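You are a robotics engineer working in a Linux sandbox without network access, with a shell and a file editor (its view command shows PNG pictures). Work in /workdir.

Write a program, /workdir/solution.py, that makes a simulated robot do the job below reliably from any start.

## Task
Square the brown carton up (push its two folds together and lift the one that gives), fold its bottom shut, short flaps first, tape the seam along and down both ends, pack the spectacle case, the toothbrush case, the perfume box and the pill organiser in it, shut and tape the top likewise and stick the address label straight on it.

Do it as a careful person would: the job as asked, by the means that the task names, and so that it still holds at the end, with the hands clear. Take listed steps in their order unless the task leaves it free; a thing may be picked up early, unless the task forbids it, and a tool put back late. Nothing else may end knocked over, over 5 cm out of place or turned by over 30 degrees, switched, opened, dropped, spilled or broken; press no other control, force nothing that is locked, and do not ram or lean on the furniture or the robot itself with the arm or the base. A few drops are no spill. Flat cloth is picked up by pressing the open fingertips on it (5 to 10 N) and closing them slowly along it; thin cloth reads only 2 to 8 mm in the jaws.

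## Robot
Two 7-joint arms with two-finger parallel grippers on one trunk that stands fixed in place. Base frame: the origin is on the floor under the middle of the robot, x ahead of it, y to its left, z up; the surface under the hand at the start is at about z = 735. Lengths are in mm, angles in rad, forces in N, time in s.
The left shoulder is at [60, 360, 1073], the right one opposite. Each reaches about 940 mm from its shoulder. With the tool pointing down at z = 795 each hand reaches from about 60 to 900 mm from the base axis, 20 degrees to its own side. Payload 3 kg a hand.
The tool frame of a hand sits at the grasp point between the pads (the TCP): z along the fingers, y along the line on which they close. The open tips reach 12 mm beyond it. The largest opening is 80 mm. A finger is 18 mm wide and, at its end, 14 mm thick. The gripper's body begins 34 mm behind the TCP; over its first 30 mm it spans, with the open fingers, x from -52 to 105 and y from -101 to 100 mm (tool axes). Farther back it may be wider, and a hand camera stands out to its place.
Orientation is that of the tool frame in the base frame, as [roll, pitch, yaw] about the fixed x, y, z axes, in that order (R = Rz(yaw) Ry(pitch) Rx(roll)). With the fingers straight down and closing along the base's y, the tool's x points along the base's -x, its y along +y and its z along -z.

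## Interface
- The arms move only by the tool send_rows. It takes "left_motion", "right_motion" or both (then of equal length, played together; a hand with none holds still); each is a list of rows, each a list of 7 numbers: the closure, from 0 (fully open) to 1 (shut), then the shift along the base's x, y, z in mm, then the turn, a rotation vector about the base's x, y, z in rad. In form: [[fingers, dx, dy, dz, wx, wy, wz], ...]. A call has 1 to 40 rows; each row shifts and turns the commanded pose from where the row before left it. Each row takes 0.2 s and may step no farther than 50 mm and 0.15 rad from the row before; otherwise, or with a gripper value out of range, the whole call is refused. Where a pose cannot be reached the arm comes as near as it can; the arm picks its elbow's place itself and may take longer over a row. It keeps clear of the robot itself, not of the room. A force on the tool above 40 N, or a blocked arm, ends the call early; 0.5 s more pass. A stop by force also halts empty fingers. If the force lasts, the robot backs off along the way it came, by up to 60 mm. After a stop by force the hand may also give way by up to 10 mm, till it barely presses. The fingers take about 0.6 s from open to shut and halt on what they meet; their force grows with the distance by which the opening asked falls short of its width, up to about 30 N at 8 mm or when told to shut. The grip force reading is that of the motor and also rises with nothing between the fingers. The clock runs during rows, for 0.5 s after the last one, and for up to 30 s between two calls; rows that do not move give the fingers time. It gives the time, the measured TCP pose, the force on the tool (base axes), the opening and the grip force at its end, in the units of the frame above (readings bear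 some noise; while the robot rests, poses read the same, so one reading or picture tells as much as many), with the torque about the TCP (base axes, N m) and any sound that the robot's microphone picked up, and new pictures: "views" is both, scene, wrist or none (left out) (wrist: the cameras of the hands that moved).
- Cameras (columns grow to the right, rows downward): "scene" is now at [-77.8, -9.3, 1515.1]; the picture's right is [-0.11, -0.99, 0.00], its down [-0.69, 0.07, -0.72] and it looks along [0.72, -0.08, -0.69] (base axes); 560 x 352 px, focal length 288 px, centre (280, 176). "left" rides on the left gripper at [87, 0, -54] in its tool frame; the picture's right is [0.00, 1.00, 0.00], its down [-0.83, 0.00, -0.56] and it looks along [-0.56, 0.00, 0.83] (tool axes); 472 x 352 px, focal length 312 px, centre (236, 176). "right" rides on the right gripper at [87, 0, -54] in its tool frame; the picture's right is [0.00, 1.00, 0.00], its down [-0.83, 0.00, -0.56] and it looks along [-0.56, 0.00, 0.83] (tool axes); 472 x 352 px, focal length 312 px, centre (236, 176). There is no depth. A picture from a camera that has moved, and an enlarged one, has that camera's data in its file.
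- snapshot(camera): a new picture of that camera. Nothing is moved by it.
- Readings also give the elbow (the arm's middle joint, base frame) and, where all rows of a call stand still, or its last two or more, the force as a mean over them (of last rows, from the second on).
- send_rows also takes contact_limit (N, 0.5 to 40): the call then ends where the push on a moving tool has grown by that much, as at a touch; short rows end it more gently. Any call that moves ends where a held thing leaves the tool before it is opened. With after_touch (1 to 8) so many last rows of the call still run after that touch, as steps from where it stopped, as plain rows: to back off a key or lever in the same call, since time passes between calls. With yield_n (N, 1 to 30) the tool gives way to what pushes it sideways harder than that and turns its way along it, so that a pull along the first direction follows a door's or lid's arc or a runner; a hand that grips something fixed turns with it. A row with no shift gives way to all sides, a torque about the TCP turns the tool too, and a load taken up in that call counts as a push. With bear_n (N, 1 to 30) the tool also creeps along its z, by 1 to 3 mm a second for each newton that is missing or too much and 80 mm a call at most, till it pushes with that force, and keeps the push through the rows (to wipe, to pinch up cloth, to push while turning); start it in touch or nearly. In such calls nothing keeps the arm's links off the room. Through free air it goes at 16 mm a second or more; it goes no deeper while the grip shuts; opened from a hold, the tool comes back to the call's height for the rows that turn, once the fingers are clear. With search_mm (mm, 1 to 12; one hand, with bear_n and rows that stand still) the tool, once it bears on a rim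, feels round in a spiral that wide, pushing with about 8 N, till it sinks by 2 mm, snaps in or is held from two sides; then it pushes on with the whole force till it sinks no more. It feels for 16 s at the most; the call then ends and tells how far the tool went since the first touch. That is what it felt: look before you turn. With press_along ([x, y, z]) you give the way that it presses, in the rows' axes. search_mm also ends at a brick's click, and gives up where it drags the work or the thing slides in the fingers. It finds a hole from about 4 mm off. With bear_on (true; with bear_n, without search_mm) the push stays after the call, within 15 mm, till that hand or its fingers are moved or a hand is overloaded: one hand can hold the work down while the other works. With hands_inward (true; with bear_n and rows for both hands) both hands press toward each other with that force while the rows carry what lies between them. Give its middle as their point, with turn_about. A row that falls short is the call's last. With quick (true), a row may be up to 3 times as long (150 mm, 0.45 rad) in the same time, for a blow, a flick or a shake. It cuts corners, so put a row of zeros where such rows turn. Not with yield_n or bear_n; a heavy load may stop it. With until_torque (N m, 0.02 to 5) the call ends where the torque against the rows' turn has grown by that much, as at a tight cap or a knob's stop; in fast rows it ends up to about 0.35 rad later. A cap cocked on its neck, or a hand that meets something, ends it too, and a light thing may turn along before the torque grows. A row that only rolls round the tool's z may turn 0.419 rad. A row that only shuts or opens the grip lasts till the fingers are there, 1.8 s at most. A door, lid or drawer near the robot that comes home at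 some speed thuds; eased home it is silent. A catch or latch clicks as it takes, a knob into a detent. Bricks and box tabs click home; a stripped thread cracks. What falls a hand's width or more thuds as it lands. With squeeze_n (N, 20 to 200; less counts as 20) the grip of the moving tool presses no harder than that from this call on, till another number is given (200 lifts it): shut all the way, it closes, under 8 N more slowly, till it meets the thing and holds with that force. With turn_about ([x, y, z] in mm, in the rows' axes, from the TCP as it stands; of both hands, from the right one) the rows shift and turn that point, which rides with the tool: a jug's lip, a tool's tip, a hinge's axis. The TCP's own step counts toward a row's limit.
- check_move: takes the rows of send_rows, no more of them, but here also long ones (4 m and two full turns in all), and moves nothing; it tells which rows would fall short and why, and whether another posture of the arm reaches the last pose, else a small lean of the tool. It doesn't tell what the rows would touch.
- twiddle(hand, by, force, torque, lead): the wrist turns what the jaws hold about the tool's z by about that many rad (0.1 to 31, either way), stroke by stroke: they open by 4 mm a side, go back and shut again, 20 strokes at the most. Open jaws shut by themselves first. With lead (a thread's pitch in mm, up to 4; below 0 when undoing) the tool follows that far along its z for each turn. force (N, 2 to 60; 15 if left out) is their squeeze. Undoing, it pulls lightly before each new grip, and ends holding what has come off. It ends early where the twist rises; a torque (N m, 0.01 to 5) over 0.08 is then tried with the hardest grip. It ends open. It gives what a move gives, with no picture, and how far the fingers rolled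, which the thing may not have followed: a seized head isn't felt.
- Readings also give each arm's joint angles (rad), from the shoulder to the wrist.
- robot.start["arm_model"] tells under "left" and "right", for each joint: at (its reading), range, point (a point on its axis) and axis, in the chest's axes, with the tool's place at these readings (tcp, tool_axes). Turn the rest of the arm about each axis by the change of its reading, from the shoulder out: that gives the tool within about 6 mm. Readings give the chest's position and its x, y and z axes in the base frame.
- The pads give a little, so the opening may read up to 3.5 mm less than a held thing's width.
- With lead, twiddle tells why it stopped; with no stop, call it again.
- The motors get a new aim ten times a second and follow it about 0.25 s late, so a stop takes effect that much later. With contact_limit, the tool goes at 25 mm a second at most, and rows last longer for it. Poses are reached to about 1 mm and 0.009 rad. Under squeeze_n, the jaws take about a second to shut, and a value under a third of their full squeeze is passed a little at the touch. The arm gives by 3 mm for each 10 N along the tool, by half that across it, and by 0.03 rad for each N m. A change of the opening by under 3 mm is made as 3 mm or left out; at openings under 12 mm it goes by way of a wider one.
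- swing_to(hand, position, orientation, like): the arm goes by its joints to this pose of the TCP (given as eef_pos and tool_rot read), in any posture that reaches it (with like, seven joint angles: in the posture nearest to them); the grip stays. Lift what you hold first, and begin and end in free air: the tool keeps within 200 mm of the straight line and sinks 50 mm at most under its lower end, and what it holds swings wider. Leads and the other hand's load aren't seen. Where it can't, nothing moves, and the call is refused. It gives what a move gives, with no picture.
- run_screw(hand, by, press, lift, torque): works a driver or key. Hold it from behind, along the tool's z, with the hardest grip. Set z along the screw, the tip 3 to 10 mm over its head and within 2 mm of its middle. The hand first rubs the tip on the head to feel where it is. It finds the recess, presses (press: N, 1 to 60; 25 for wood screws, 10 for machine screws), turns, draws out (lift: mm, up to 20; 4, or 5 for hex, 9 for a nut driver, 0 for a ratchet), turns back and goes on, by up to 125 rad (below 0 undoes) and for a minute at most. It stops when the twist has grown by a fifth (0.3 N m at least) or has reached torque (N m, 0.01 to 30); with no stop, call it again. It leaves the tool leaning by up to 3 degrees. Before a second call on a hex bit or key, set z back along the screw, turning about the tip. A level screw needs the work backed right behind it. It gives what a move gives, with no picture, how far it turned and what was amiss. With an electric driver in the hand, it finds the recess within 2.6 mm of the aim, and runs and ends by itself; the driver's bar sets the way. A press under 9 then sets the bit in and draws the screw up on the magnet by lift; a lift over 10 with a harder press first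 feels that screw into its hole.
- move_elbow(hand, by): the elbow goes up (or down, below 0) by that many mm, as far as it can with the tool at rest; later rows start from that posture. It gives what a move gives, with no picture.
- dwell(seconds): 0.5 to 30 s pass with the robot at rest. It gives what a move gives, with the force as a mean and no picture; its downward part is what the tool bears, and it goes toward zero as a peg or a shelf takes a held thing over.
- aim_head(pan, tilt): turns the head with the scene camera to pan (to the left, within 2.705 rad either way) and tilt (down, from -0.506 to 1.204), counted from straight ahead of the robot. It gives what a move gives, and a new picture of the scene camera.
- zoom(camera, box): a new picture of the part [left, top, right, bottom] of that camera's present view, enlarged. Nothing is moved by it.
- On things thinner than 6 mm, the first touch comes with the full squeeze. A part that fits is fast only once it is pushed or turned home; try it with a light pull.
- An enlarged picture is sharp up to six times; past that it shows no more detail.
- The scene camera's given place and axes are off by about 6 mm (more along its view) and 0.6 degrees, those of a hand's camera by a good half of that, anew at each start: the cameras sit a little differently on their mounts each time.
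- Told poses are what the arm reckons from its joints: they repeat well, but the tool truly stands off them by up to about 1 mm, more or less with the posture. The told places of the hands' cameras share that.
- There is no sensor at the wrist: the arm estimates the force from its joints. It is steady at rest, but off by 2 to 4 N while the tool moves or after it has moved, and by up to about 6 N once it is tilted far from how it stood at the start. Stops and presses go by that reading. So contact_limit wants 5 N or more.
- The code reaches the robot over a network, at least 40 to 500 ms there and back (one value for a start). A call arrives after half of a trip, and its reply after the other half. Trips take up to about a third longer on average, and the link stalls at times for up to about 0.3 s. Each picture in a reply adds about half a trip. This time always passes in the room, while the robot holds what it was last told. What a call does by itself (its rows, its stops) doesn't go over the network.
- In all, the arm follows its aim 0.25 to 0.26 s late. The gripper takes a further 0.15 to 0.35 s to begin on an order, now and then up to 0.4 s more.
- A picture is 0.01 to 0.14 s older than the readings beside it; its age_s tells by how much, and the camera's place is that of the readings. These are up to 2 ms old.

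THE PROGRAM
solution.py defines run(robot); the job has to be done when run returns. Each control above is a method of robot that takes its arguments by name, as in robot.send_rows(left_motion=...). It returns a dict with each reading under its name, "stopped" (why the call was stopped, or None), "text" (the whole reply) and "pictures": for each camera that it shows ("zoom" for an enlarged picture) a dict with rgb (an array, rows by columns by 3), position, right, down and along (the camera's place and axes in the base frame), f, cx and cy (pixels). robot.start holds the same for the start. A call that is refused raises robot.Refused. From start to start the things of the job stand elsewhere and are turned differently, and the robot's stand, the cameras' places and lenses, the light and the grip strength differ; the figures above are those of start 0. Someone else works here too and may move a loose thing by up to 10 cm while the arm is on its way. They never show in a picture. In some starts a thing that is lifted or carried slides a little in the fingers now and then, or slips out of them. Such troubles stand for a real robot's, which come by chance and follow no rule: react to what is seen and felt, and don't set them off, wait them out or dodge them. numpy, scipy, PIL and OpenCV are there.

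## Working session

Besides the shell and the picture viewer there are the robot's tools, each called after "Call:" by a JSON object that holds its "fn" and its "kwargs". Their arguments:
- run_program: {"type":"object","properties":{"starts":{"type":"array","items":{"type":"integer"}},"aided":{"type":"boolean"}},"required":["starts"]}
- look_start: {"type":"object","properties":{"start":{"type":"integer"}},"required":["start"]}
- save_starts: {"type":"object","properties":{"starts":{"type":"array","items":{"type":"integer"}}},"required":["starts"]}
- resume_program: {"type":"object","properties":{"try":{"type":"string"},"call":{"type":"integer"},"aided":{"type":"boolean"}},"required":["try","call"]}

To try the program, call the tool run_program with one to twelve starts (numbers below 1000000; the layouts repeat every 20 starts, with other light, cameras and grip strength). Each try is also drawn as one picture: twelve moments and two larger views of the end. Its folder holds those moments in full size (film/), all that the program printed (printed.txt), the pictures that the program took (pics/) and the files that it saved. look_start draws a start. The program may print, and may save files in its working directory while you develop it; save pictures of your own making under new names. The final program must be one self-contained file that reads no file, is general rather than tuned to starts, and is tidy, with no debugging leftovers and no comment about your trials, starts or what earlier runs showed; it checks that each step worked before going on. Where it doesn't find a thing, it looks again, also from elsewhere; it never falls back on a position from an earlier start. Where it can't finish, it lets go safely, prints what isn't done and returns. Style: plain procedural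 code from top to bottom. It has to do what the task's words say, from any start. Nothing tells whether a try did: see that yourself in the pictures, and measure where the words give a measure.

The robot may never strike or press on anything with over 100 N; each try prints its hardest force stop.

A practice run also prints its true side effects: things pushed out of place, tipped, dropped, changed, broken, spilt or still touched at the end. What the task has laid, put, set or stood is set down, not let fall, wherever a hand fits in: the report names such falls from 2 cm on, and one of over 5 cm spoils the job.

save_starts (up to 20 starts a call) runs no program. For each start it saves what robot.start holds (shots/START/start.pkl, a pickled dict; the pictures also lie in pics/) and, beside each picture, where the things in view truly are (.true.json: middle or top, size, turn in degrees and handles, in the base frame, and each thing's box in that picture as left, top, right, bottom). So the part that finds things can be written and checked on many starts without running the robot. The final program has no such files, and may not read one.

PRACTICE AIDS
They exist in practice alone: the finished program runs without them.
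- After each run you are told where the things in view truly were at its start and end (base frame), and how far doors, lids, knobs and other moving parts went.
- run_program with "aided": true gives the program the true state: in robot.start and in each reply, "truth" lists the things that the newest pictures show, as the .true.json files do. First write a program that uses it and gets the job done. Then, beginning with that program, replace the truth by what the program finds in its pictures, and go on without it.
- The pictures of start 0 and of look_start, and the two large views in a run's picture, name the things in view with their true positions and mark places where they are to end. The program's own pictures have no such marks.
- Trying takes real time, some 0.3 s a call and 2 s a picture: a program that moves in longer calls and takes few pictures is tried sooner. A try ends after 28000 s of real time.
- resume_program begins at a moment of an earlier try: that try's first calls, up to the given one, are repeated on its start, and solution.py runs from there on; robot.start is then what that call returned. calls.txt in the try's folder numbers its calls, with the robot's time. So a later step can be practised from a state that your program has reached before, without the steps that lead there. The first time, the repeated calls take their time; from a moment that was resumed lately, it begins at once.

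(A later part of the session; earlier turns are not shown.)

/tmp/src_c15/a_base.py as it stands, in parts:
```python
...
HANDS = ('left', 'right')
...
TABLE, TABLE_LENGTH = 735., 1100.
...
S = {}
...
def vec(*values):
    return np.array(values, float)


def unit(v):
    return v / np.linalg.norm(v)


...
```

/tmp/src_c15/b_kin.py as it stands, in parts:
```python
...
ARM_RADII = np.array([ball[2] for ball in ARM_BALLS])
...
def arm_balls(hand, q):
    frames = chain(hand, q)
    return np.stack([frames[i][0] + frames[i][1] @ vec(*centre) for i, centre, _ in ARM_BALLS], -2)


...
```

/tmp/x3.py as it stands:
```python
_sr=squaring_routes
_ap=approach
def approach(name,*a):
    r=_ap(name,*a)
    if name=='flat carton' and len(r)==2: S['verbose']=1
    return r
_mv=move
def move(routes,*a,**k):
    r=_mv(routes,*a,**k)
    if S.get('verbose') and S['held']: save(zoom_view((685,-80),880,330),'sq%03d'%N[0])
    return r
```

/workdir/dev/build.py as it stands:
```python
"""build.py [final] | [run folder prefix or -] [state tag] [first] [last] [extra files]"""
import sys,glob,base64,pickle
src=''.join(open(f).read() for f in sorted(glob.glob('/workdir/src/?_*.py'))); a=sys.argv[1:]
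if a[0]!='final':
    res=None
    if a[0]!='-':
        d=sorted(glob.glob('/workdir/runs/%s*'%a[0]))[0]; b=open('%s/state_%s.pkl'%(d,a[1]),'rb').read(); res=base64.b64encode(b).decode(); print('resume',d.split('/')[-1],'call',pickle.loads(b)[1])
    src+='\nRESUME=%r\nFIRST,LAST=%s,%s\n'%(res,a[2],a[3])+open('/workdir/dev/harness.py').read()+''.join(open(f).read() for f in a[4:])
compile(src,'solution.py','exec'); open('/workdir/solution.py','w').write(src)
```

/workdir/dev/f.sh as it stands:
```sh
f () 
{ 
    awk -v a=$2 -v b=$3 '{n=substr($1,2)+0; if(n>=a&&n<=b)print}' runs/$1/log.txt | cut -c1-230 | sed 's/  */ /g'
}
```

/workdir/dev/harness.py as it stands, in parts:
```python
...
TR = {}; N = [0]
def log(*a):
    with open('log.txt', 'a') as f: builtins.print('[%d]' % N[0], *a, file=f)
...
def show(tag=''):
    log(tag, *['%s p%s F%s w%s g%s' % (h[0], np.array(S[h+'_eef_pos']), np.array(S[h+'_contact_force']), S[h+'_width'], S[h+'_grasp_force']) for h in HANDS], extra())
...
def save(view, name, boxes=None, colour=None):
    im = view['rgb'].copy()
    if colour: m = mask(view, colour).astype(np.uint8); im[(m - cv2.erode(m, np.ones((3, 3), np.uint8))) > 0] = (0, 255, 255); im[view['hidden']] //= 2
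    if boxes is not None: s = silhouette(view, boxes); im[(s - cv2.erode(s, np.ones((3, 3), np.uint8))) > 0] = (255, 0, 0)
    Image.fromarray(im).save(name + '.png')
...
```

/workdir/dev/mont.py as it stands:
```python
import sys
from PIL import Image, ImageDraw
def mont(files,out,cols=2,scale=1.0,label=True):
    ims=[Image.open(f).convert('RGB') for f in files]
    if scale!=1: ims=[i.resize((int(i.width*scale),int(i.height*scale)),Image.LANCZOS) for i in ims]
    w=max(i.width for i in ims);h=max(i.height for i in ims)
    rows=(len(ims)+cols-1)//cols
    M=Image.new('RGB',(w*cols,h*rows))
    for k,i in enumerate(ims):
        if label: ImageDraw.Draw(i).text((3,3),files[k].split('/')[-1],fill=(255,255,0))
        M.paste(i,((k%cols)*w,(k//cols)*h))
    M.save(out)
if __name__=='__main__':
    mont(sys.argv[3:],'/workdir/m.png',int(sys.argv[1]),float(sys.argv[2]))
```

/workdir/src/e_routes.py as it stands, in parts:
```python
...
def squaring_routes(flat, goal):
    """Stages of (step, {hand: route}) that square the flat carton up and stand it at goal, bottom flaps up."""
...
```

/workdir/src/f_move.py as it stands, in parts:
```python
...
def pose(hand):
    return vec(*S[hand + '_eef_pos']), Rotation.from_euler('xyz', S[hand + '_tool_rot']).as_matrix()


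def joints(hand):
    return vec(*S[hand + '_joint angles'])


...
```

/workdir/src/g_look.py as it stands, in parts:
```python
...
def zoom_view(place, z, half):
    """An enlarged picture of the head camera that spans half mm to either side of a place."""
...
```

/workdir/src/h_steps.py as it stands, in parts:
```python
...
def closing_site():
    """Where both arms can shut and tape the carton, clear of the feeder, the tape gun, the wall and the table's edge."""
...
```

View /workdir/runs/129_start69/film.png

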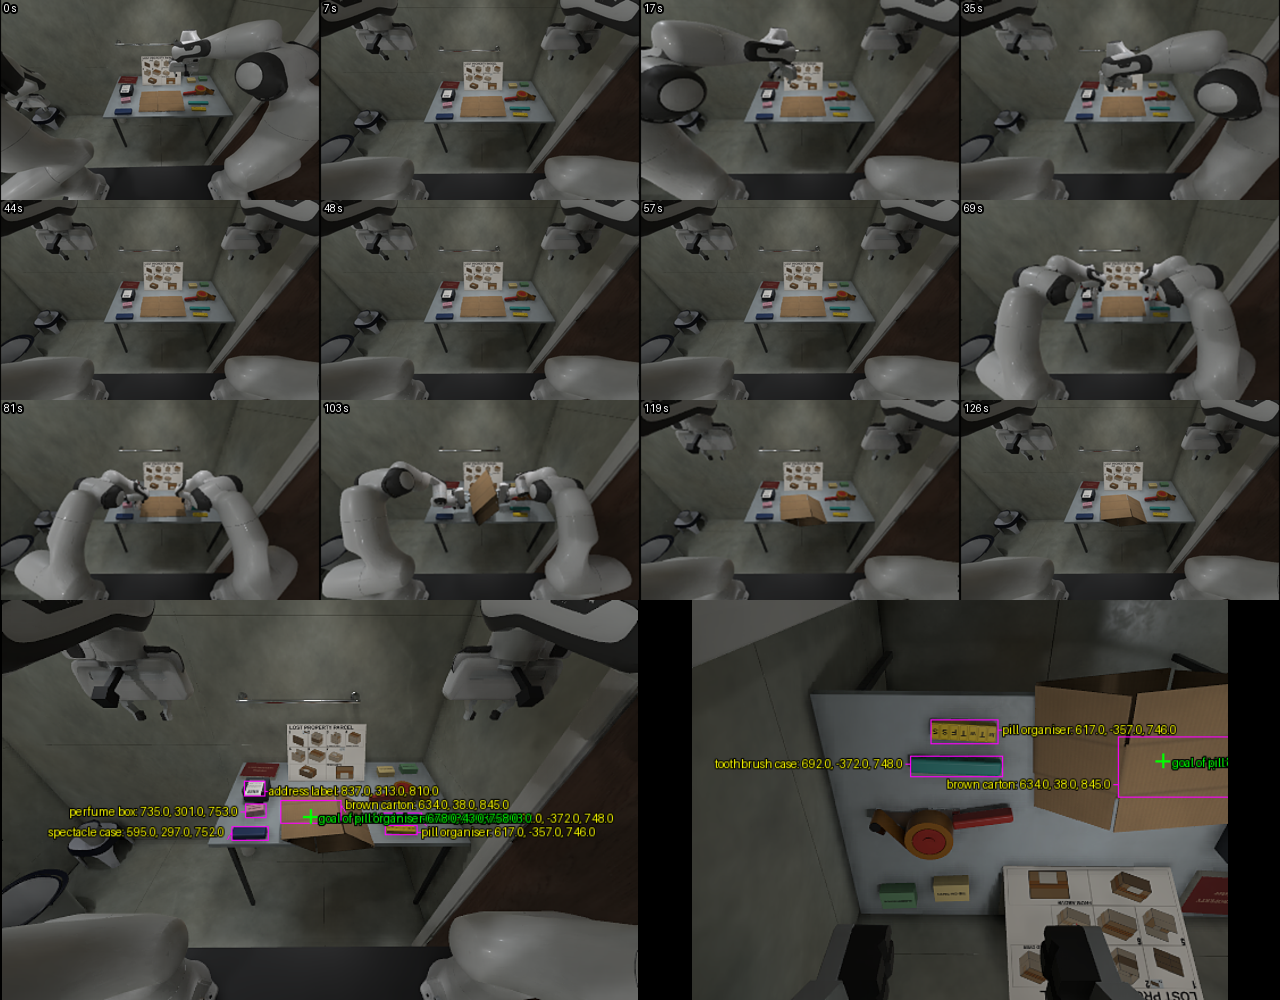

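```bash
cd /workdir && ls runs/129_start69/film; sed -n 44,62p runs/129_start69/calls.txt | cut -c1-260; . dev/f.sh; f 129_start51 215 245; f 129_start82 210 240; sed -n 220,231p runs/129_start51/calls.txt | cut -c1-200
```

```text
00_0s.png
01_7s.png
02_17s.png
03_35s.png
04_44s.png
05_48s.png
06_57s.png
07_69s.png
08_81s.png
09_103s.png
10_119s.png
11_126s.png
44 72.8 s snapshot
45 75.1 s send_rows
46 77.8 s send_rows
47 79.2 s send_rows
48 80.9 s send_rows
49 84.3 s send_rows
50 86.6 s send_rows
51 90.8 s send_rows
52 94.2 s send_rows
53 99.2 s send_rows
54 103.0 s send_rows
55 105.1 s send_rows
56 110.1 s send_rows
57 112.1 s send_rows
58 115.6 s swing_to
59 118.8 s swing_to
60 119.3 s zoom
61 120.6 s zoom
62 123.4 s send_rows
[215] taped True 0.23
[215] == mark 6 t=398
[215] ## turn the carton over
[216] carton [688.4 -3.8 134.2 87.6 90. 90. 90. 0.6] err [ 0. -0.1 0.2] [0.88] 
[222] carton [688.1 -3.9 134.2 87.8 90. 89.5 90. 0.6] err [-0.3 -0.1 0.2] [0.87] ba=90.3 fr=90.2 le=90 ri=90
[229] send_rows stopped in row 3 (right hand): the force on the tool passed its limit at 40 N (the readings are from after the stop); the commanded pose is now the measured one
[229] PRINT Trying again, because a move was stopped: stopped in row 3 (right hand): the force on the tool passed its limit at 40 N (the readings are from after the stop); the commanded pose is now the measured one
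[239] carton [674.7 -11.8 59. 97.8 87.5 86.7 90. -1.8] err [ 1. -1.4 0. ] [0.38, 0.82] 
[241] carton [674. -10.1 58.8 -0.2 0.9 0.1 -0.1 -1. ] err [ 0.4 0.2 -0.2] [0.98] 
[241] == mark 7 t=442
[241] ## spread the top flaps
[242] carton [674. -10. 58.8 -0.2 0.9 0. -0.2 -1. ] err [ 0.4 0.3 -0.2] [0.99] 
[210] carton [717.1 -67.5 134.8 86.2 90. 91.3 90. 0.8] err [ 1.8 -0.9 -0.2] [0.9] 
[216] carton [716.8 -67.4 134.8 82.1 90. 90.8 90. 0.8] err [ 1.5 -0.8 -0.2] [0.91] ba=90.3 fr=90.2 le=90 ri=90
[223] send_rows stopped in row 3 (right hand): the force on the tool passed its limit at 40 N (the readings are from after the stop); the commanded pose is now the measured one
[223] PRINT Trying again, because a move was stopped: stopped in row 3 (right hand): the force on the tool passed its limit at 40 N (the readings are from after the stop); the commanded pose is now the measured one
[233] carton [675.6 -22. 58.8 91.2 87.5 86. 90. -1.7] err [ 0.9 -2.6 -0.2] [0.32, 0.82] 
[235] carton [674.6 -20.3 58.8 -0.4 0.7 0.2 -0.4 -1. ] err [ 0. -0.9 -0.2] [0.96] 
[235] == mark 7 t=462
[235] ## spread the top flaps
[236] carton [674.6 -20.2 58.8 -0.5 0.8 0.4 -0.6 -1. ] err [-0. -0.9 -0.2] [0.96] 
220 408.8 s swing_to
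221 410.1 s send_rows
222 410.2 s zoom
223 412.3 s send_rows
224 414.7 s send_rows
225 417.8 s send_rows
226 423.4 s send_rows
227 426.5 s send_rows
228 428.1 s send_rows
229 429.1 s send_rows
230 429.9 s send_rows
231 431.4 s send_rows
```

```bash
cd /workdir && cat > /tmp/x1.py <<'E'

_mv = move
def move(routes, step=45, angle=.14, **k):
    if len(routes) == 2 and N[0] >= 226:
        n = 5
        for j in range(1, n + 1):
            if j == 1: a = dict(S['aim'])
            try: _mv({h: [(a[h][0] + (routes[h][-1][0] - a[h][0]) * j / n, *routes[h][-1][1:])] for h in routes}, step, angle, **k)
            finally: show(); log(S['right_joint angles'], S['right_ft_torque'], S['right_elbow'], (arm_balls('right', joints('right'))[:, 2] - ARM_RADII - TABLE))
        save(zoom_view(vec(680, -200), 800, 400), 'z%d' % N[0]); return
    return _mv(routes, step, angle, **k)
E
python3 dev/build.py 129_start51 6 6 7 /tmp/x1.py
```

```text
resume 129_start51 call 215
```

Call:
{"fn": "resume_program", "kwargs": {"try": "129_start51", "call": 215, "aided": true}}

```text
start 51: the program ran to its end; ended at 448 s after 38 calls; force stops 0; side effects: none; picture: runs/130_start51/film.png
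truly, at the start (base frame, mm): brown carton middle [681.0, 51.0, 737.0], turned -87.0 degrees; spectacle case middle [734.0, 364.0, 752.0], turned 178.0 degrees; brown carton inside top [637.0, 49.0, 823.0], turned -87.0 degrees; toothbrush case middle [699.0, -358.0, 748.0], turned -94.0 degrees; perfume box middle [700.0, 249.0, 753.0], turned -137.0 degrees; pill organiser middle [641.0, -369.0, 746.0], turned -93.0 degrees; address label middle [870.0, 265.0, 810.0], turned -78.0 degrees; brown carton back bottom flap middle [597.0, -124.0, 747.0], turned to 0.0 degrees (shut 90.0, open 0.0); brown carton back wall middle [691.0, -118.0, 747.0], turned to 178.0 degrees (shut 90.0, open 0.0); brown carton back top flap middle [785.0, -113.0, 747.0], turned to 0.0 degrees (shut 90.0, open 0.0); brown carton front bottom flap middle [588.0, 46.0, 737.0], turned to 0.0 degrees (shut 90.0, open 0.0); brown carton left bottom flap middle [589.0, 81.0, 744.0], turned to 0.0 degrees (shut 90.0, open 0.0); brown carton left wall middle [679.0, 86.0, 744.0], turned to 2.0 degrees (shut 90.0, open 0.0); brown carton left top flap middle [769.0, 92.0, 744.0], turned to 0.0 degrees (shut 90.0, open 0.0); red tape gun middle [817.0, -394.0, 764.0], turned -89.0 degrees; label feeder middle [895.0, 270.0, 772.0], turned -78.0 degrees
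truly, at the end (base frame, mm): brown carton middle [749.0, -55.0, 787.0], turned -121.0 degrees; spectacle case middle [734.0, 364.0, 752.0], turned 178.0 degrees; brown carton inside top [675.0, -10.0, 743.0], turned -121.0 degrees; toothbrush case middle [704.0, -378.0, 748.0], turned -94.0 degrees; perfume box middle [719.0, 268.0, 753.0], turned -137.0 degrees; pill organiser middle [641.0, -369.0, 746.0], turned -93.0 degrees; address label middle [870.0, 265.0, 810.0], turned -78.0 degrees
truly, parts that move: brown carton back bottom flap turns from 90 (shut) to 0 (open) degrees: 0 at the start, -0.1 to 90.3 on the way, 90.2 at the end; brown carton back wall turns from 90 (shut) to 0 (open) degrees: 178 at the start, 50.7 to 178 on the way, 90.1 at the end; brown carton back top flap turns from 90 (shut) to 0 (open) degrees: 0 at the start, -0.1 to 2.8 on the way, 1.2 at the end; brown carton front bottom flap turns from 90 (shut) to 0 (open) degrees: 0 at the start, -1.5 to 90.3 on the way, 90.2 at the end; brown carton left bottom flap turns from 90 (shut) to 0 (open) degrees: 0 at the start, 0 to 98.7 on the way, 89.9 at the end; brown carton left wall turns from 90 (shut) to 0 (open) degrees: 2 at the start, 2 to 129.3 on the way, 89.9 at the end; brown carton left top flap turns from 90 (shut) to 0 (open) degrees: 0 at the start, 0 to 0 on the way, -0 at the end; brown carton front top flap turns from 90 (shut) to 0 (open) degrees: 0 at the start, -0.4 to 2 on the way, -0.4 at the end
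```

```bash
cd /workdir && . dev/f.sh; f 130_start51 231 242 | cut -c1-220; ls runs/130_start51/z*; python3 dev/mont.py 2 1 runs/130_start51/z23* runs/130_start51/z24*
```

```text
[231] l p[668.2 138.5 826.1] F[-0.1 3.8 -3.3] w37.2 g1.8 r p[ 680.6 -159.3 827.3] F[ 0.5 -4.5 4.6] w36.4 g2.0 
[231] [0.049, 0.845, -0.023, 1.698, 1.435, 1.367, 0.613] [-0.37, -0.01, 0.23] [351.0, -346.9, 1221.0] [489.7 419.4 434.9 437.2 406.5 318.6 157.4 214.6 120.1 104.9 80.3]
[233] l p[668.9 138.5 823. ] F[ 0.9 3.6 -3.5] w37.2 g1.8 r p[ 680.9 -159.4 824. ] F[-0.3 -4.1 2. ] w36.4 g2.0 
[233] [0.049, 0.853, -0.021, 1.693, 1.435, 1.365, 0.611] [-0.27, 0.14, 0.08] [351.8, -347.0, 1219.0] [487.8 418.1 432.6 434.8 403.8 315.7 154.2 211.2 117.1 101.6 77. ]
[234] l p[668.9 138.7 820.6] F[-0.4 3. -3.4] w37.2 g1.4 r p[ 680.9 -159.1 821.1] F[ 0.5 -4.4 2.8] w36.4 g1.1 
[234] [0.049, 0.859, -0.021, 1.689, 1.435, 1.365, 0.609] [-0.19, 0.17, 0.08] [353.0, -347.1, 1216.9] [486.4 417.1 430.9 433. 401.8 313.6 151.9 208.8 114.9 99.2 74.6]
[235] l p[668.2 138.8 817.4] F[ 0.5 3.7 -3. ] w37.2 g2.0 r p[ 680.5 -159. 818.7] F[ 0.8 -6.3 2.9] w36.7 g1.6 
[235] [0.049, 0.866, -0.019, 1.686, 1.435, 1.363, 0.606] [-0.16, 0.11, 0.33] [354.0, -346.9, 1215.0] [484.7 415.9 428.9 430.9 399.3 310.9 148.7 205.3 112. 95.8 71.2]
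[236] l p[668.4 138.7 814.2] F[ 1. 4.1 -3.4] w37.2 g1.8 r p[ 680. -158.8 814.9] F[ 0.2 -5.4 3.3] w36.7 g1.7 
[236] [0.047, 0.873, -0.019, 1.682, 1.436, 1.363, 0.602] [-0.43, 0.14, 0.16] [354.8, -347.9, 1212.9] [483. 414.8 426.8 428.8 396.9 308.3 145.7 202.2 109.3 92.7 68.1]
[237] l p[668.4 138.6 811.1] F[ 0.5 4. -2.6] w37.2 g1.8 r p[ 680. -159.2 811.6] F[ 0.6 -4.4 3.1] w36.7 g1.8 
[237] [0.047, 0.88, -0.019, 1.679, 1.436, 1.361, 0.599] [-0.17, 0.12, -0.08] [356.0, -347.9, 1210.8] [481.3 413.6 424.8 426.8 394.4 305.5 142.6 198.7 106.4 89.4 64.7]
[239] l p[667.6 143.9 811.6] F[-0.6 -1. -3.2] w36.4 g0.0 r p[ 679.8 -163.6 812.5] F[ 0.1 -0.2 2.3] w35.8 g0.0 
[239] [0.04, 0.88, -0.021, 1.679, 1.428, 1.37, 0.599] [-0.14, 0.15, 0.24] [356.1, -350.1, 1211.0] [481.3 413.6 424.7 426.9 394.4 305.5 142.6 198.7 106.5 89.3 64.7]
[240] l p[667.6 151.3 811.7] F[ 0.7 -0.7 -3.2] w36.4 g0.0 r p[ 680.8 -171.6 812.9] F[ 0.5 -1.6 2. ] w35.8 g0.0 
[240] [0.031, 0.88, -0.026, 1.676, 1.421, 1.381, 0.599] [-0.1, 0.09, 0.24] [355.9, -353.0, 1211.0] [481.3 413.6 424.4 427.1 394.7 306.1 143.5 199.7 107.3 90.2 65.7]
[241] l p[667.3 158.7 811.5] F[ 0.5 -0.6 -3. ] w36.4 g0.2 r p[ 680.7 -178.6 812.5] F[ 0.1 -0.5 2.5] w35.8 g0.0 
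[241] [0.023, 0.881, -0.03, 1.674, 1.412, 1.389, 0.597] [-0.17, 0.25, 0.14] [355.9, -355.9, 1210.1] [481.1 413.5 423.9 427.1 394.6 306. 143.5 199.6 107.3 90.3 65.6]
[242] l p[667.5 166.6 811.7] F[-0.3 -0.2 -2.2] w36.4 g0.0 r p[ 680.6 -186.6 812.5] F[-0.1 1.7 3.8] w35.8 g0.1 
[242] [0.012, 0.881, -0.035, 1.674, 1.405, 1.4, 0.595] [-0.45, -0.05, 0.16] [356.0, -359.1, 1210.0] [481.1 413.5 423.7 427.3 394.6 306. 143.5 199.6 107.5 90.1 65.7]
runs/130_start51/z232.png
runs/130_start51/z238.png
runs/130_start51/z244.png
runs/130_start51/z250.png
```

View /workdir/m.png

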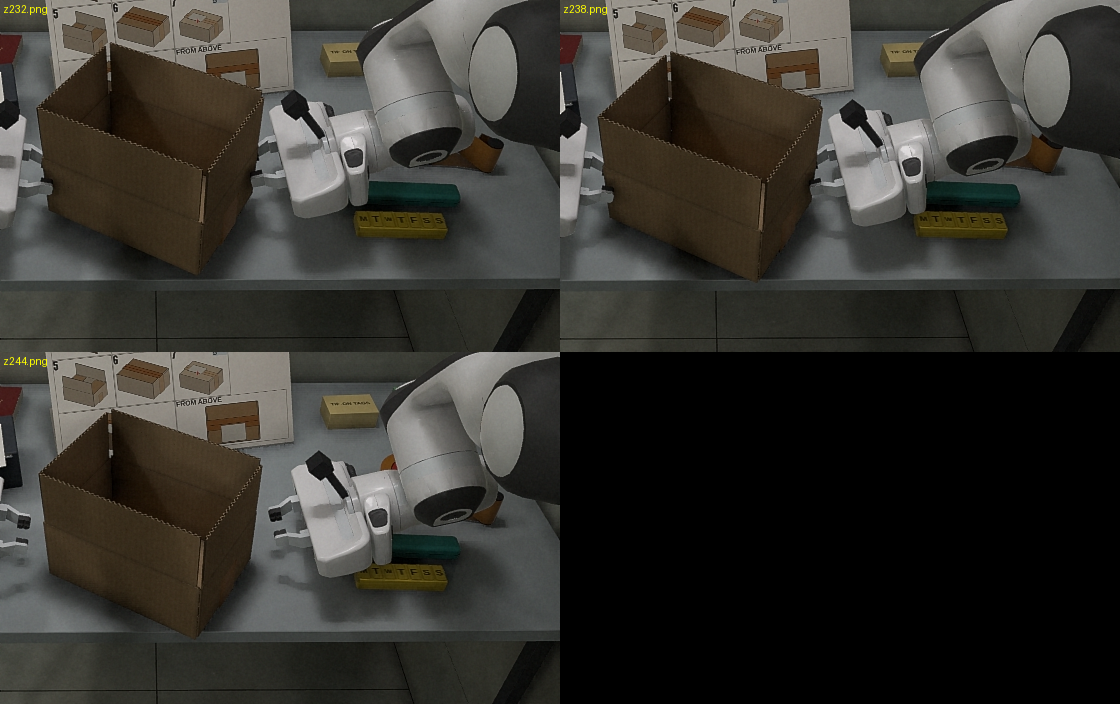

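```bash
cd /workdir && cat > /tmp/x2.py <<'E'

def extra_step():
    S.update(S['robot'].start); S['aim'] = {h: pose(h) for h in HANDS}; S['closure'] = dict.fromkeys(HANDS, .45)
    S['place']['flat carton'] = vec(735.8, -31.9, -.4)
    site = vec(*closing_site()[:2], 64); log(site, S['table'])
    def pic():
        save(zoom_view(site, 850, 300), 'z%d' % N[0]); show(); log({k: v for k, v in TR.get('brown carton', {}).items() if k in ('centre', 'tilt', 'yaw')}, TR.get('brown carton left wall', {}).get('now'))
    pic()
    st = squaring_routes(S['place']['flat carton'], site)
    move(st[10][1], 45); pic()
    for a in range(0, 20, 5):
        move({h: r[a:a + 5] for h, r in st[11][1].items()}, 45); pic()
    move(st[12][1], 45); pic()
E
python3 dev/build.py 129_start69 1 0 0 /tmp/x2.py
```

```text
resume 129_start69 call 36
```

Call:
{"fn": "resume_program", "kwargs": {"try": "129_start69", "call": 54, "aided": true}}

```text
start 69: the program ran to its end; ended at 121 s after 13 calls; force stops 0; side effects: none; picture: runs/131_start69/film.png
truly, at the start (base frame, mm): spectacle case middle [595.0, 297.0, 752.0], turned -89.0 degrees; brown carton inside top [692.0, 53.0, 823.0], turned -90.0 degrees; toothbrush case middle [692.0, -372.0, 748.0], turned -92.0 degrees; perfume box middle [735.0, 301.0, 753.0], turned 102.0 degrees; pill organiser middle [617.0, -357.0, 746.0], turned -93.0 degrees; address label middle [837.0, 313.0, 810.0], turned -90.0 degrees; brown carton back bottom flap middle [643.0, -117.0, 747.0], turned to 0.0 degrees (shut 90.0, open 0.0); brown carton back wall middle [737.0, -117.0, 747.0], turned to 178.0 degrees (shut 90.0, open 0.0); brown carton back top flap middle [831.0, -117.0, 747.0], turned to 0.0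 degrees (shut 90.0, open 0.0); brown carton front bottom flap middle [643.0, 53.0, 737.0], turned to 0.0 degrees (shut 90.0, open 0.0); brown carton left bottom flap middle [647.0, 88.0, 744.0], turned to 0.0 degrees (shut 90.0, open 0.0); brown carton left wall middle [737.0, 88.0, 744.0], turned to 2.0 degrees (shut 90.0, open 0.0); red tape gun middle [846.0, -396.0, 764.0], turned -80.0 degrees; brown carton front top flap middle [831.0, 53.0, 737.0], turned to 0.0 degrees (shut 90.0, open 0.0)
truly, at the end (base frame, mm): brown carton middle [639.0, -7.0, 895.0], turned -80.0 degrees; spectacle case middle [595.0, 297.0, 752.0], turned -89.0 degrees; toothbrush case middle [692.0, -372.0, 748.0], turned -92.0 degrees; perfume box middle [735.0, 301.0, 753.0], turned 102.0 degrees; pill organiser middle [617.0, -357.0, 746.0], turned -93.0 degrees; address label middle [837.0, 313.0, 810.0], turned -90.0 degrees; brown carton right wall middle [666.0, -162.0, 817.0], turned to 65.3 degrees (shut 90.0, open 0.0); brown carton front bottom flap middle [731.0, 9.0, 895.0], turned to 0.1 degrees (shut 90.0, open 0.0); brown carton right bottom flap middle [754.0, -146.0, 817.0], turned to 0.2 degrees (shut 90.0, open 0.0); brown carton left wall middle [624.0, 78.0, 815.0], turned to 65.3 degrees (shut 90.0, open 0.0); brown carton left bottom flap middle [713.0, 93.0, 815.0], turned to 0.0 degrees (shut 90.0, open 0.0); brown carton front top flap middle [546.0, -23.0, 894.0], turned to 1.5 degrees (shut 90.0, open 0.0); brown carton right top flap middle [577.0, -177.0, 817.0], turned to 0.2 degrees (shut 90.0, open 0.0); brown carton left top flap middle [536.0, 63.0, 815.0], turned to 0.0 degrees (shut 90.0, open 0.0); brown carton back wall middle [651.0, -77.0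, 737.0], turned to 114.7 degrees (shut 90.0, open 0.0); brown carton back bottom flap middle [743.0, -61.0, 737.0], turned to 0.2 degrees (shut 90.0, open 0.0)
truly, parts that move: brown carton back bottom flap turns from 90 (shut) to 0 (open) degrees: 0 at the start, 0 to 0.2 on the way, 0.2 at the end; brown carton back wall turns from 90 (shut) to 0 (open) degrees: 178 at the start, 51.8 to 178 on the way, 114.7 at the end; brown carton back top flap turns from 90 (shut) to 0 (open) degrees: 0 at the start, 0 to 0.1 on the way, 0.1 at the end; brown carton front bottom flap turns from 90 (shut) to 0 (open) degrees: 0 at the start, 0 to 0.1 on the way, 0.1 at the end; brown carton left bottom flap turns from 90 (shut) to 0 (open) degrees: 0 at the start, 0 to 0 on the way, 0 at the end; brown carton left wall turns from 90 (shut) to 0 (open) degrees: 2 at the start, 2 to 128.2 on the way, 65.3 at the end; brown carton front top flap turns from 90 (shut) to 0 (open) degrees: 0 at the start, 0 to 1.5 on the way, 1.5 at the end; brown carton left top flap turns from 90 (shut) to 0 (open) degrees: 0 at the start, 0 to 0 on the way, 0 at the end
```

```bash
cd /workdir && cut -c1-190 runs/131_start69/log.txt | sed 's/  */ /g'; python3 dev/mont.py 3 0.7 runs/131_start69/z*
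```

```text
[36] [685. -20. 64.] (np.float64(544.0), np.float64(-632.0), np.float64(476.0))
[37] l p[655.3 85. 908.7] F[-0.3 0. 0.6] w44.0 g0.4 r p[ 695.6 -128.3 910.2] F[ 1.9 -1. -1.1] w44.0 g0.1 4.57 times; it has an f, cx and cy of its own
[37] {'centre': [623.0, -5.0, 1002.0], 'yaw': -87.0, 'tilt': 129} 127.2
[39] l p[656.1 84.3 887.1] F[-1.2 1.9 6.7] w45.1 g4.8 r p[ 698. -129.2 884.3] F[ 4. -4.7 2.8] w44.4 g1.8 4.57 times; it has an f, cx and cy of its own
[39] {'centre': [633.0, -16.0, 994.0], 'yaw': -80.0, 'tilt': 134} 128.2
[41] l p[651.3 107.4 882.9] F[-1.4 -2.1 -0.4] w44.0 g0.1 r p[ 701.7 -151.2 883. ] F[ 4.2 0.6 -1.6] w44.0 g0.6 4.57 times; it has an f, cx and cy of its own
[41] {'centre': [631.0, -12.0, 970.0], 'yaw': -80.0, 'tilt': 147} 109.4
[43] l p[647. 128.9 883.1] F[-0.1 0.4 -1.1] w44.0 g0.1 r p[ 705.9 -171.7 882.4] F[ 2.4 -1.2 -1.3] w44.0 g0.3 4.57 times; it has an f, cx and cy of its own
[43] {'centre': [621.0, 5.0, 958.0], 'yaw': -84.0, 'tilt': 150} 93.0
[45] l p[642.7 147.2 883.6] F[-0.1 -1. -1.5] w44.0 g0.3 r p[ 709.1 -190.9 882.9] F[ 3.8 0.2 -2.2] w44.0 g0.2 4.57 times; it has an f, cx and cy of its own
[45] {'centre': [617.0, 29.0, 928.0], 'yaw': -84.0, 'tilt': 150} 75.2
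[47] l p[640.5 162.9 882.3] F[-0.5 -0.8 0.5] w44.0 g0.0 r p[ 712.9 -205.9 883.2] F[ 2.4 0.1 -0.1] w44.0 g0.0 4.57 times; it has an f, cx and cy of its own
[47] {'centre': [639.0, -7.0, 895.0], 'yaw': -80.0, 'tilt': 180} 65.3
[49] l p[ 640.2 162.9 1033. ] F[0.1 0.2 0.3] w44.0 g0.0 r p[ 712.4 -205.8 1031.9] F[ 2.6 -1. -0.9] w44.0 g0.0 4.57 times; it has an f, cx and cy of its own
[49] {'centre': [639.0, -7.0, 895.0], 'yaw': -80.0, 'tilt': 180} 65.3
```

View /workdir/m.png

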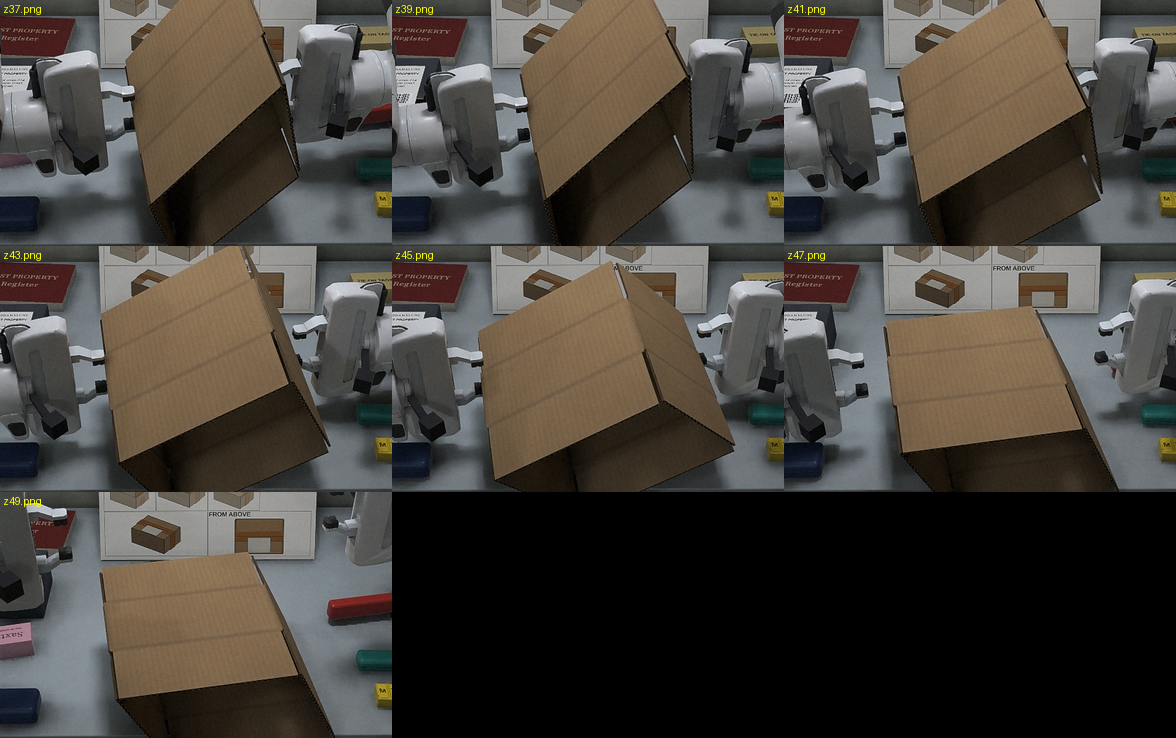

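```bash
cd /workdir && python3 - <<'E'
s=open('/tmp/x2.py').read()
s=s[:s.index("    move(st[10]")]+'''    for a in range(0, 20, 4):
        move({h: r[a:a + 4] for h, r in st[8][1].items()}, 45); pic()
'''
s=s.replace("zoom_view(site, 850, 300)","zoom_view(site - vec(50, -40, 0), 930, 330)")
open('/tmp/x3.py','w').write(s)
E
python3 dev/build.py 129_start69 1 0 0 /tmp/x3.py
```

```text
resume 129_start69 call 36
```

Call:
{"fn": "resume_program", "kwargs": {"try": "129_start69", "call": 52, "aided": true}}

```text
start 69: the program ran to its end; ended at 109 s after 11 calls; force stops 0; side effects: lp carton right is still touched; lp carton left is still touched; lp carton front bottom is still touched; picture: runs/132_start69/film.png
truly, at the start (base frame, mm): spectacle case middle [595.0, 297.0, 752.0], turned -89.0 degrees; brown carton inside top [692.0, 53.0, 823.0], turned -90.0 degrees; toothbrush case middle [692.0, -372.0, 748.0], turned -92.0 degrees; perfume box middle [735.0, 301.0, 753.0], turned 102.0 degrees; pill organiser middle [617.0, -357.0, 746.0], turned -93.0 degrees; address label middle [837.0, 313.0, 810.0], turned -90.0 degrees; brown carton back bottom flap middle [643.0, -117.0, 747.0], turned to 0.0 degrees (shut 90.0, open 0.0); brown carton back wall middle [737.0, -117.0, 747.0], turned to 178.0 degrees (shut 90.0, open 0.0); brown carton back top flap middle [831.0, -117.0, 747.0], turned to 0.0 degrees (shut 90.0, open 0.0); brown carton front bottom flap middle [643.0, 53.0, 737.0], turned to 0.0 degrees (shut 90.0, open 0.0); brown carton left bottom flap middle [647.0, 88.0, 744.0], turned to 0.0 degrees (shut 90.0, open 0.0); brown carton left wall middle [737.0, 88.0, 744.0], turned to 2.0 degrees (shut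 90.0, open 0.0); red tape gun middle [846.0, -396.0, 764.0], turned -80.0 degrees; brown carton front top flap middle [831.0, 53.0, 737.0], turned to 0.0 degrees (shut 90.0, open 0.0)
truly, at the end (base frame, mm): brown carton middle [554.0, 81.0, 1024.0], turned -106.0 degrees; spectacle case middle [595.0, 297.0, 752.0], turned -89.0 degrees; toothbrush case middle [692.0, -372.0, 748.0], turned -92.0 degrees; perfume box middle [735.0, 301.0, 753.0], turned 102.0 degrees; pill organiser middle [617.0, -357.0, 746.0], turned -93.0 degrees; brown carton left wall middle [605.0, 116.0, 885.0], turned to 92.2 degrees (shut 90.0, open 0.0); brown carton back wall middle [604.0, -30.0, 900.0], turned to 87.8 degrees (shut 90.0, open 0.0); brown carton right wall middle [553.0, -65.0, 1039.0], turned to 92.2 degrees (shut 90.0, open 0.0); brown carton back bottom flap middle [692.0, -27.0, 933.0], turned to -0.0 degrees (shut 90.0, open 0.0); brown carton right bottom flap middle [637.0, -62.0, 1071.0], turned to 0.0 degrees (shut 90.0, open 0.0); brown carton front bottom flap middle [642.0, 84.0, 1057.0], turned to 0.2 degrees (shut 90.0, open 0.0); brown carton left top flap middle [521.0, 114.0, 854.0], turned to 0.0 degrees (shut 90.0, open 0.0); brown carton back top flap middle [516.0, -32.0, 868.0], turned to 0.5 degrees (shut 90.0, open 0.0); brown carton right top flap middle [469.0, -67.0, 1008.0], turned to 0.0 degrees (shut 90.0, open 0.0); brown carton front top flap middle [466.0, 78.0, 991.0], turned to 1.3 degrees (shut 90.0, open 0.0); label feeder middle [863.0, 313.0, 772.0], turned -90.0 degrees
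truly, parts that move: brown carton back bottom flap turns from 90 (shut) to 0 (open) degrees: 0 at the start, 0 to 0 on the way, -0 at the end; brown carton back wall turns from 90 (shut) to 0 (open) degrees: 178 at the start, 87.8 to 178 on the way, 87.8 at the end; brown carton back top flap turns from 90 (shut) to 0 (open) degrees: 0 at the start, 0 to 0.5 on the way, 0.5 at the end; brown carton front bottom flap turns from 90 (shut) to 0 (open) degrees: 0 at the start, 0 to 0.2 on the way, 0.2 at the end; brown carton left bottom flap turns from 90 (shut) to 0 (open) degrees: 0 at the start, 0 to 0 on the way, -0 at the end; brown carton left wall turns from 90 (shut) to 0 (open) degrees: 2 at the start, 2 to 92.2 on the way, 92.2 at the end; brown carton front top flap turns from 90 (shut) to 0 (open) degrees: 0 at the start, 0 to 1.3 on the way, 1.3 at the end; brown carton left top flap turns from 90 (shut) to 0 (open) degrees: 0 at the start, 0 to 0 on the way, 0 at the end
```

```bash
cd /workdir && cut -c1-150 runs/132_start69/log.txt | sed 's/  */ /g'; python3 dev/mont.py 3 0.7 runs/132_start69/z*
```

```text
[36] [685. -20. 64.] (np.float64(544.0), np.float64(-632.0), np.float64(476.0))
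[37] l p[622.7 183.4 940.7] F[ 0.4 -0.4 -1.2] w44.0 g0.4 r p[ 622.4 -142.7 942.3] F[ 1.9 -2.6 -3.2] w44.0 g0.3 3.78 times; it has an f, cx and cy of
[37] {'centre': [589.0, 77.0, 875.0], 'yaw': -115.0, 'tilt': 52} 88.2
[39] l p[621.2 180.9 945.7] F[-0.8 -1.4 1.3] w44.0 g0.7 r p[ 621. -141.1 945.5] F[ 3.8 -3.8 -2.3] w44.0 g0.2 3.78 times; it has an f, cx and cy of
[39] {'centre': [575.0, 74.0, 885.0], 'yaw': -120.0, 'tilt': 58} 90.5
[41] l p[620.2 178.1 949.7] F[-1. 1. 0.9] w44.2 g1.8 r p[ 619.6 -139.1 949.3] F[ 4.4 -3.7 -3.7] w44.0 g0.1 3.78 times; it has an f, cx and cy of
[41] {'centre': [530.0, 89.0, 936.0], 'yaw': -127.0, 'tilt': 107} 84.1
[43] l p[620.8 175.9 955.1] F[-0.7 -0.5 0.5] w44.2 g0.8 r p[ 620.3 -136.7 954.2] F[ 2.5 -1.6 -3. ] w44.0 g0.2 3.78 times; it has an f, cx and cy of
[43] {'centre': [529.0, 85.0, 962.0], 'yaw': -124.0, 'tilt': 115} 87.3
[45] l p[622.9 173.8 958.3] F[-0.4 0.8 -0.1] w44.2 g1.1 r p[ 622.8 -134.2 958.6] F[ 2.8 -3.9 -3.1] w44.0 g0.1 3.78 times; it has an f, cx and cy of
[45] {'centre': [536.0, 84.0, 995.0], 'yaw': -117.0, 'tilt': 126} 89.6
[47] l p[626.7 171.3 962. ] F[-2.2 -0.8 0. ] w44.2 g0.8 r p[ 625.9 -131.2 961.9] F[ 2.9 -3.7 -0.8] w44.0 g0.0 3.78 times; it has an f, cx and cy of
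[47] {'centre': [554.0, 81.0, 1024.0], 'yaw': -106.0, 'tilt': 134} 92.2
```

View /workdir/m.png

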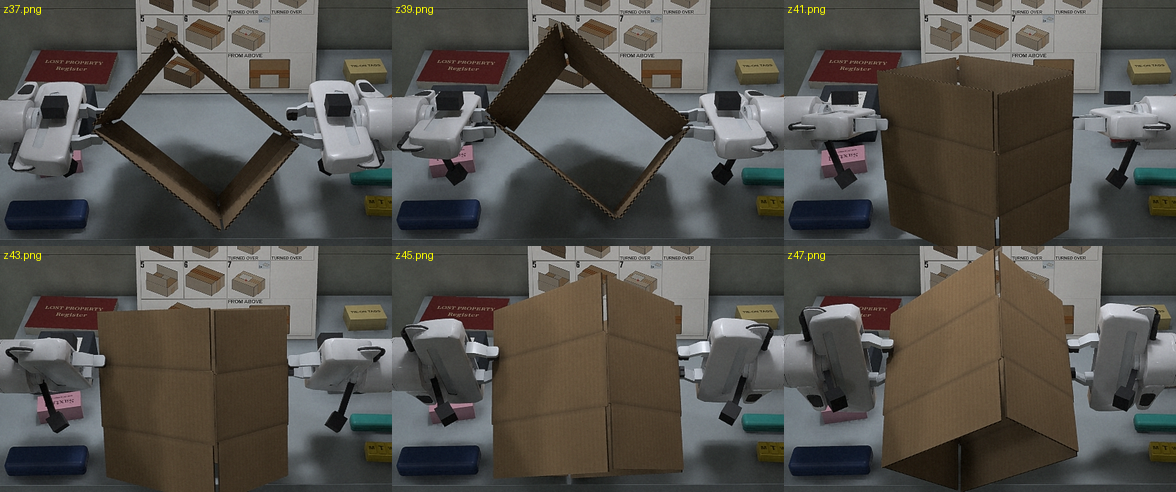

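```bash
cd /workdir && python3 - <<'E'
s=open('/tmp/x2.py').read()
s=s[:s.index("    move(st[10]")]+'''    for a in range(0, 12, 3):
        move({h: r[a:a + 3] for h, r in st[7][1].items()}, 45); pic()
'''
s=s.replace("zoom_view(site, 850, 300)","zoom_view(site - vec(20, -20, 0), 930, 280)")
open('/tmp/x3.py','w').write(s)
E
python3 dev/build.py 129_start69 1 0 0 /tmp/x3.py
```

```text
resume 129_start69 call 36
```

Call:
{"fn": "resume_program", "kwargs": {"try": "129_start69", "call": 51, "aided": true}}

```text
start 69: the program ran to its end; ended at 102 s after 9 calls; force stops 0; side effects: lp carton is still touched; lp carton right is still touched; picture: runs/133_start69/film.png
truly, at the start (base frame, mm): spectacle case middle [595.0, 297.0, 752.0], turned -89.0 degrees; brown carton inside top [692.0, 53.0, 823.0], turned -90.0 degrees; toothbrush case middle [692.0, -372.0, 748.0], turned -92.0 degrees; perfume box middle [735.0, 301.0, 753.0], turned 102.0 degrees; pill organiser middle [617.0, -357.0, 746.0], turned -93.0 degrees; address label middle [837.0, 313.0, 810.0], turned -90.0 degrees; brown carton back bottom flap middle [643.0, -117.0, 747.0], turned to 0.0 degrees (shut 90.0, open 0.0); brown carton back wall middle [737.0, -117.0, 747.0], turned to 178.0 degrees (shut 90.0, open 0.0); brown carton back top flap middle [831.0, -117.0, 747.0], turned to 0.0 degrees (shut 90.0, open 0.0); brown carton front bottom flap middle [643.0, 53.0, 737.0], turned to 0.0 degrees (shut 90.0, open 0.0); brown carton left bottom flap middle [647.0, 88.0, 744.0], turned to 0.0 degrees (shut 90.0, open 0.0); brown carton left wall middle [737.0, 88.0, 744.0], turned to 2.0 degrees (shut 90.0, open 0.0); red tape gun middle [846.0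, -396.0, 764.0], turned -80.0 degrees; brown carton front top flap middle [831.0, 53.0, 737.0], turned to 0.0 degrees (shut 90.0, open 0.0)
truly, at the end (base frame, mm): brown carton middle [651.0, 72.0, 878.0], turned -90.0 degrees; spectacle case middle [595.0, 297.0, 752.0], turned -89.0 degrees; brown carton inside top [608.0, 22.0, 949.0], turned -90.0 degrees; toothbrush case middle [692.0, -372.0, 748.0], turned -92.0 degrees; perfume box middle [735.0, 301.0, 753.0], turned 102.0 degrees; pill organiser middle [617.0, -357.0, 746.0], turned -93.0 degrees; brown carton right wall middle [652.0, -79.0, 877.0], turned to 88.8 degrees (shut 90.0, open 0.0); brown carton left wall middle [652.0, 121.0, 1018.0], turned to 88.8 degrees (shut 90.0, open 0.0); brown carton right bottom flap middle [562.0, -79.0, 879.0], turned to -0.0 degrees (shut 90.0, open 0.0); brown carton left bottom flap middle [563.0, 120.0, 1019.0], turned to 0.0 degrees (shut 90.0, open 0.0); brown carton back wall middle [654.0, -30.0, 1018.0], turned to 91.2 degrees (shut 90.0, open 0.0); brown carton front bottom flap middle [557.0, 71.0, 879.0], turned to -0.0 degrees (shut 90.0, open 0.0); brown carton back bottom flap middle [560.0, -31.0, 1019.0], turned to 0.0 degrees (shut 90.0, open 0.0); brown carton right top flap middle [742.0, -77.0, 876.0], turned to -0.0 degrees (shut 90.0, open 0.0); brown carton left top flap middle [742.0, 122.0, 1016.0], turned to 0.0 degrees (shut 90.0, open 0.0); brown carton front top flap middle [745.0, 74.0, 876.0], turned to 0.0 degrees (shut 90.0, open 0.0)
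truly, parts that move: brown carton back bottom flap turns from 90 (shut) to 0 (open) degrees: 0 at the start, 0 to 0 on the way, 0 at the end; brown carton back wall turns from 90 (shut) to 0 (open) degrees: 178 at the start, 91 to 178 on the way, 91.2 at the end; brown carton back top flap turns from 90 (shut) to 0 (open) degrees: 0 at the start, 0 to 0 on the way, 0 at the end; brown carton front bottom flap turns from 90 (shut) to 0 (open) degrees: 0 at the start, 0 to 0 on the way, -0 at the end; brown carton left bottom flap turns from 90 (shut) to 0 (open) degrees: 0 at the start, 0 to 0 on the way, 0 at the end; brown carton left wall turns from 90 (shut) to 0 (open) degrees: 2 at the start, 2 to 89 on the way, 88.8 at the end; brown carton front top flap turns from 90 (shut) to 0 (open) degrees: 0 at the start, 0 to 0 on the way, 0 at the end; brown carton left top flap turns from 90 (shut) to 0 (open) degrees: 0 at the start, 0 to 0 on the way, 0 at the end
```

```bash
cd /workdir && cut -c1-130 runs/133_start69/log.txt | sed 's/  */ /g'; python3 dev/mont.py 3 0.8 runs/133_start69/z*
```

```text
[36] [685. -20. 64.] (np.float64(544.0), np.float64(-632.0), np.float64(476.0))
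[37] l p[674.1 173.4 940.6] F[-1.1 0.2 -0.1] w44.0 g0.3 r p[ 672.8 -181.2 942.2] F[ 2.1 -3.4 -1.5] w44.0 g0.1 4.57 times; it ha
[37] {'centre': [686.0, 56.0, 877.0], 'yaw': -90.0, 'tilt': 30} 76.6
[39] l p[660.8 176.3 940.3] F[ 0.6 0.3 -1.8] w44.0 g0.6 r p[ 660.9 -171.8 940.4] F[ 1. -2.2 -2.1] w44.0 g0.0 4.57 times; it ha
[39] {'centre': [672.0, 61.0, 877.0], 'yaw': -90.0, 'tilt': 32} 79.5
[41] l p[647.8 179.3 941.1] F[-1.4 1.3 0.2] w44.0 g0.1 r p[ 647.9 -163.1 940.6] F[ 1.8 -2.3 -2.1] w44.0 g0.1 4.57 times; it ha
[41] {'centre': [663.0, 65.0, 877.0], 'yaw': -90.0, 'tilt': 33} 82.6
[43] l p[635.7 181.5 941.2] F[-2. 1.9 -0.7] w44.0 g0.1 r p[ 635.9 -152.4 940.7] F[ 4.6 -3.3 -2.4] w44.0 g0.2 4.57 times; it ha
[43] {'centre': [664.0, 69.0, 877.0], 'yaw': -90.0, 'tilt': 34} 86.0
[45] l p[622.1 183.2 941.3] F[-0.8 -0.3 -0.5] w44.0 g0.0 r p[ 622.8 -142.5 941.3] F[ 3.5 -2.6 -2.3] w44.0 g0.1 4.57 times; it ha
[45] {'centre': [651.0, 72.0, 878.0], 'yaw': -90.0, 'tilt': 35} 88.8
```

View /workdir/m.png

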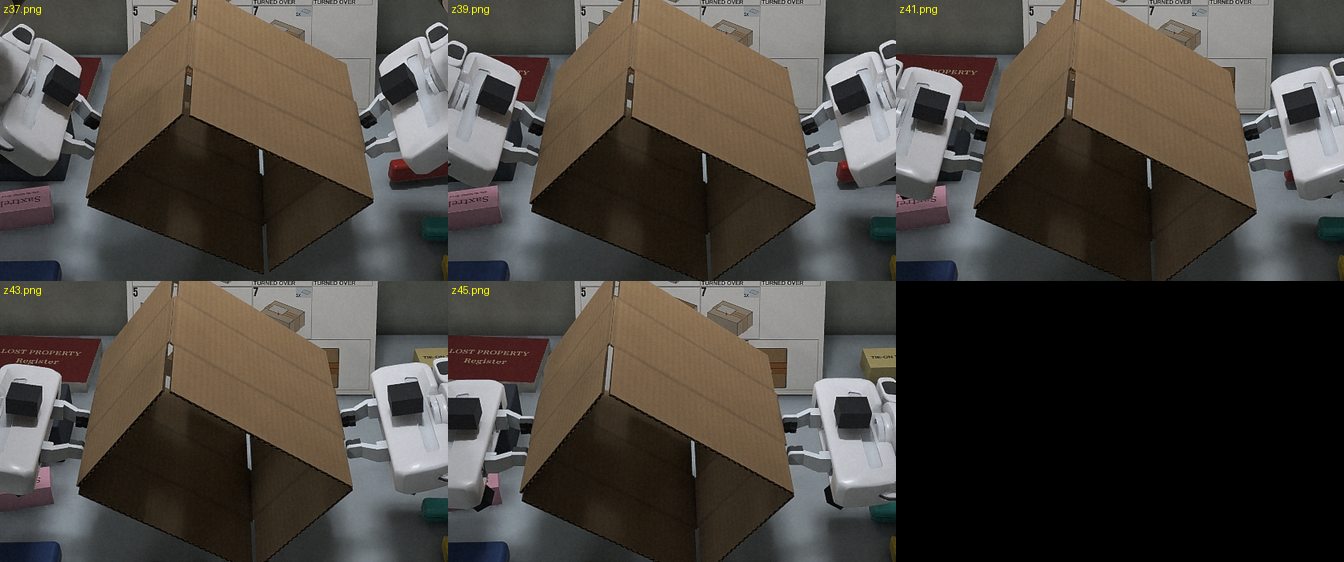

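```bash
cd /workdir && cat > dev/g11.py <<'E'

_mv = move
def move(routes, step=45, *a, **k):
    r = _mv(routes, step, *a, **k)
    if len(S['held']) == 2 and 'flat carton' in S['boxes']:
        zoom_view(vec(660, 0), 900, 330)
        (a, R), (b, _) = pose('left'), pose('right'); m = (a + b) / 2
        w = [vec(*TR['brown carton %s wall' % n]['centre']) for n in ('left', 'right') if 'brown carton %s wall' % n in S['seen']]
        if len(w) < 2: w = [vec(*TR[n]['centre']) for n in ('brown carton', 'brown carton back wall') if n in S['seen']]
        y = unit(a - b); x = R[:, 1]; c = np.mean(w, 0) - m
        log('OFF', len(w), vec(c @ x, c @ y, c @ np.cross(x, y)), TR.get('brown carton left wall', {}).get('now'), 'F', vec(*S['left_contact_force']) @ y, vec(*S['right_contact_force']) @ y)
    return r
E
python3 dev/build.py - - 0 2 dev/g11.py; grep -hE "left the tool|hub .* 0\.[1-9]" runs/121_start69/log.txt | cut -c1-150| head -5
```

```text
[117] hub 60722 0.000 true tcp [55.2 -0.5  2.8] dir [93.3 17.6  0.1] grip 41.1 F [0.4, 0.9, 2.3]
[119]    send_rows stopped in row 6 (right hand): the held thing left the tool; the commanded pose is now the measured one
[119] PRINT Trying again, because a move was stopped: stopped in row 6 (right hand): the held thing left the tool; the commanded pose is now the measu
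[132] hub 57548 0.055 true tcp [53.7 -0.6  4.2] dir [93.8 17.3  0.3] grip 41.1 F [-4.2, 2.6, 4.2]
[142] hub 57169 0.029 true tcp [53.5  0.6  5.5] dir [93.4 17.6  1.3] grip 40.9 F [1.4, -1.0, -6.1]
```

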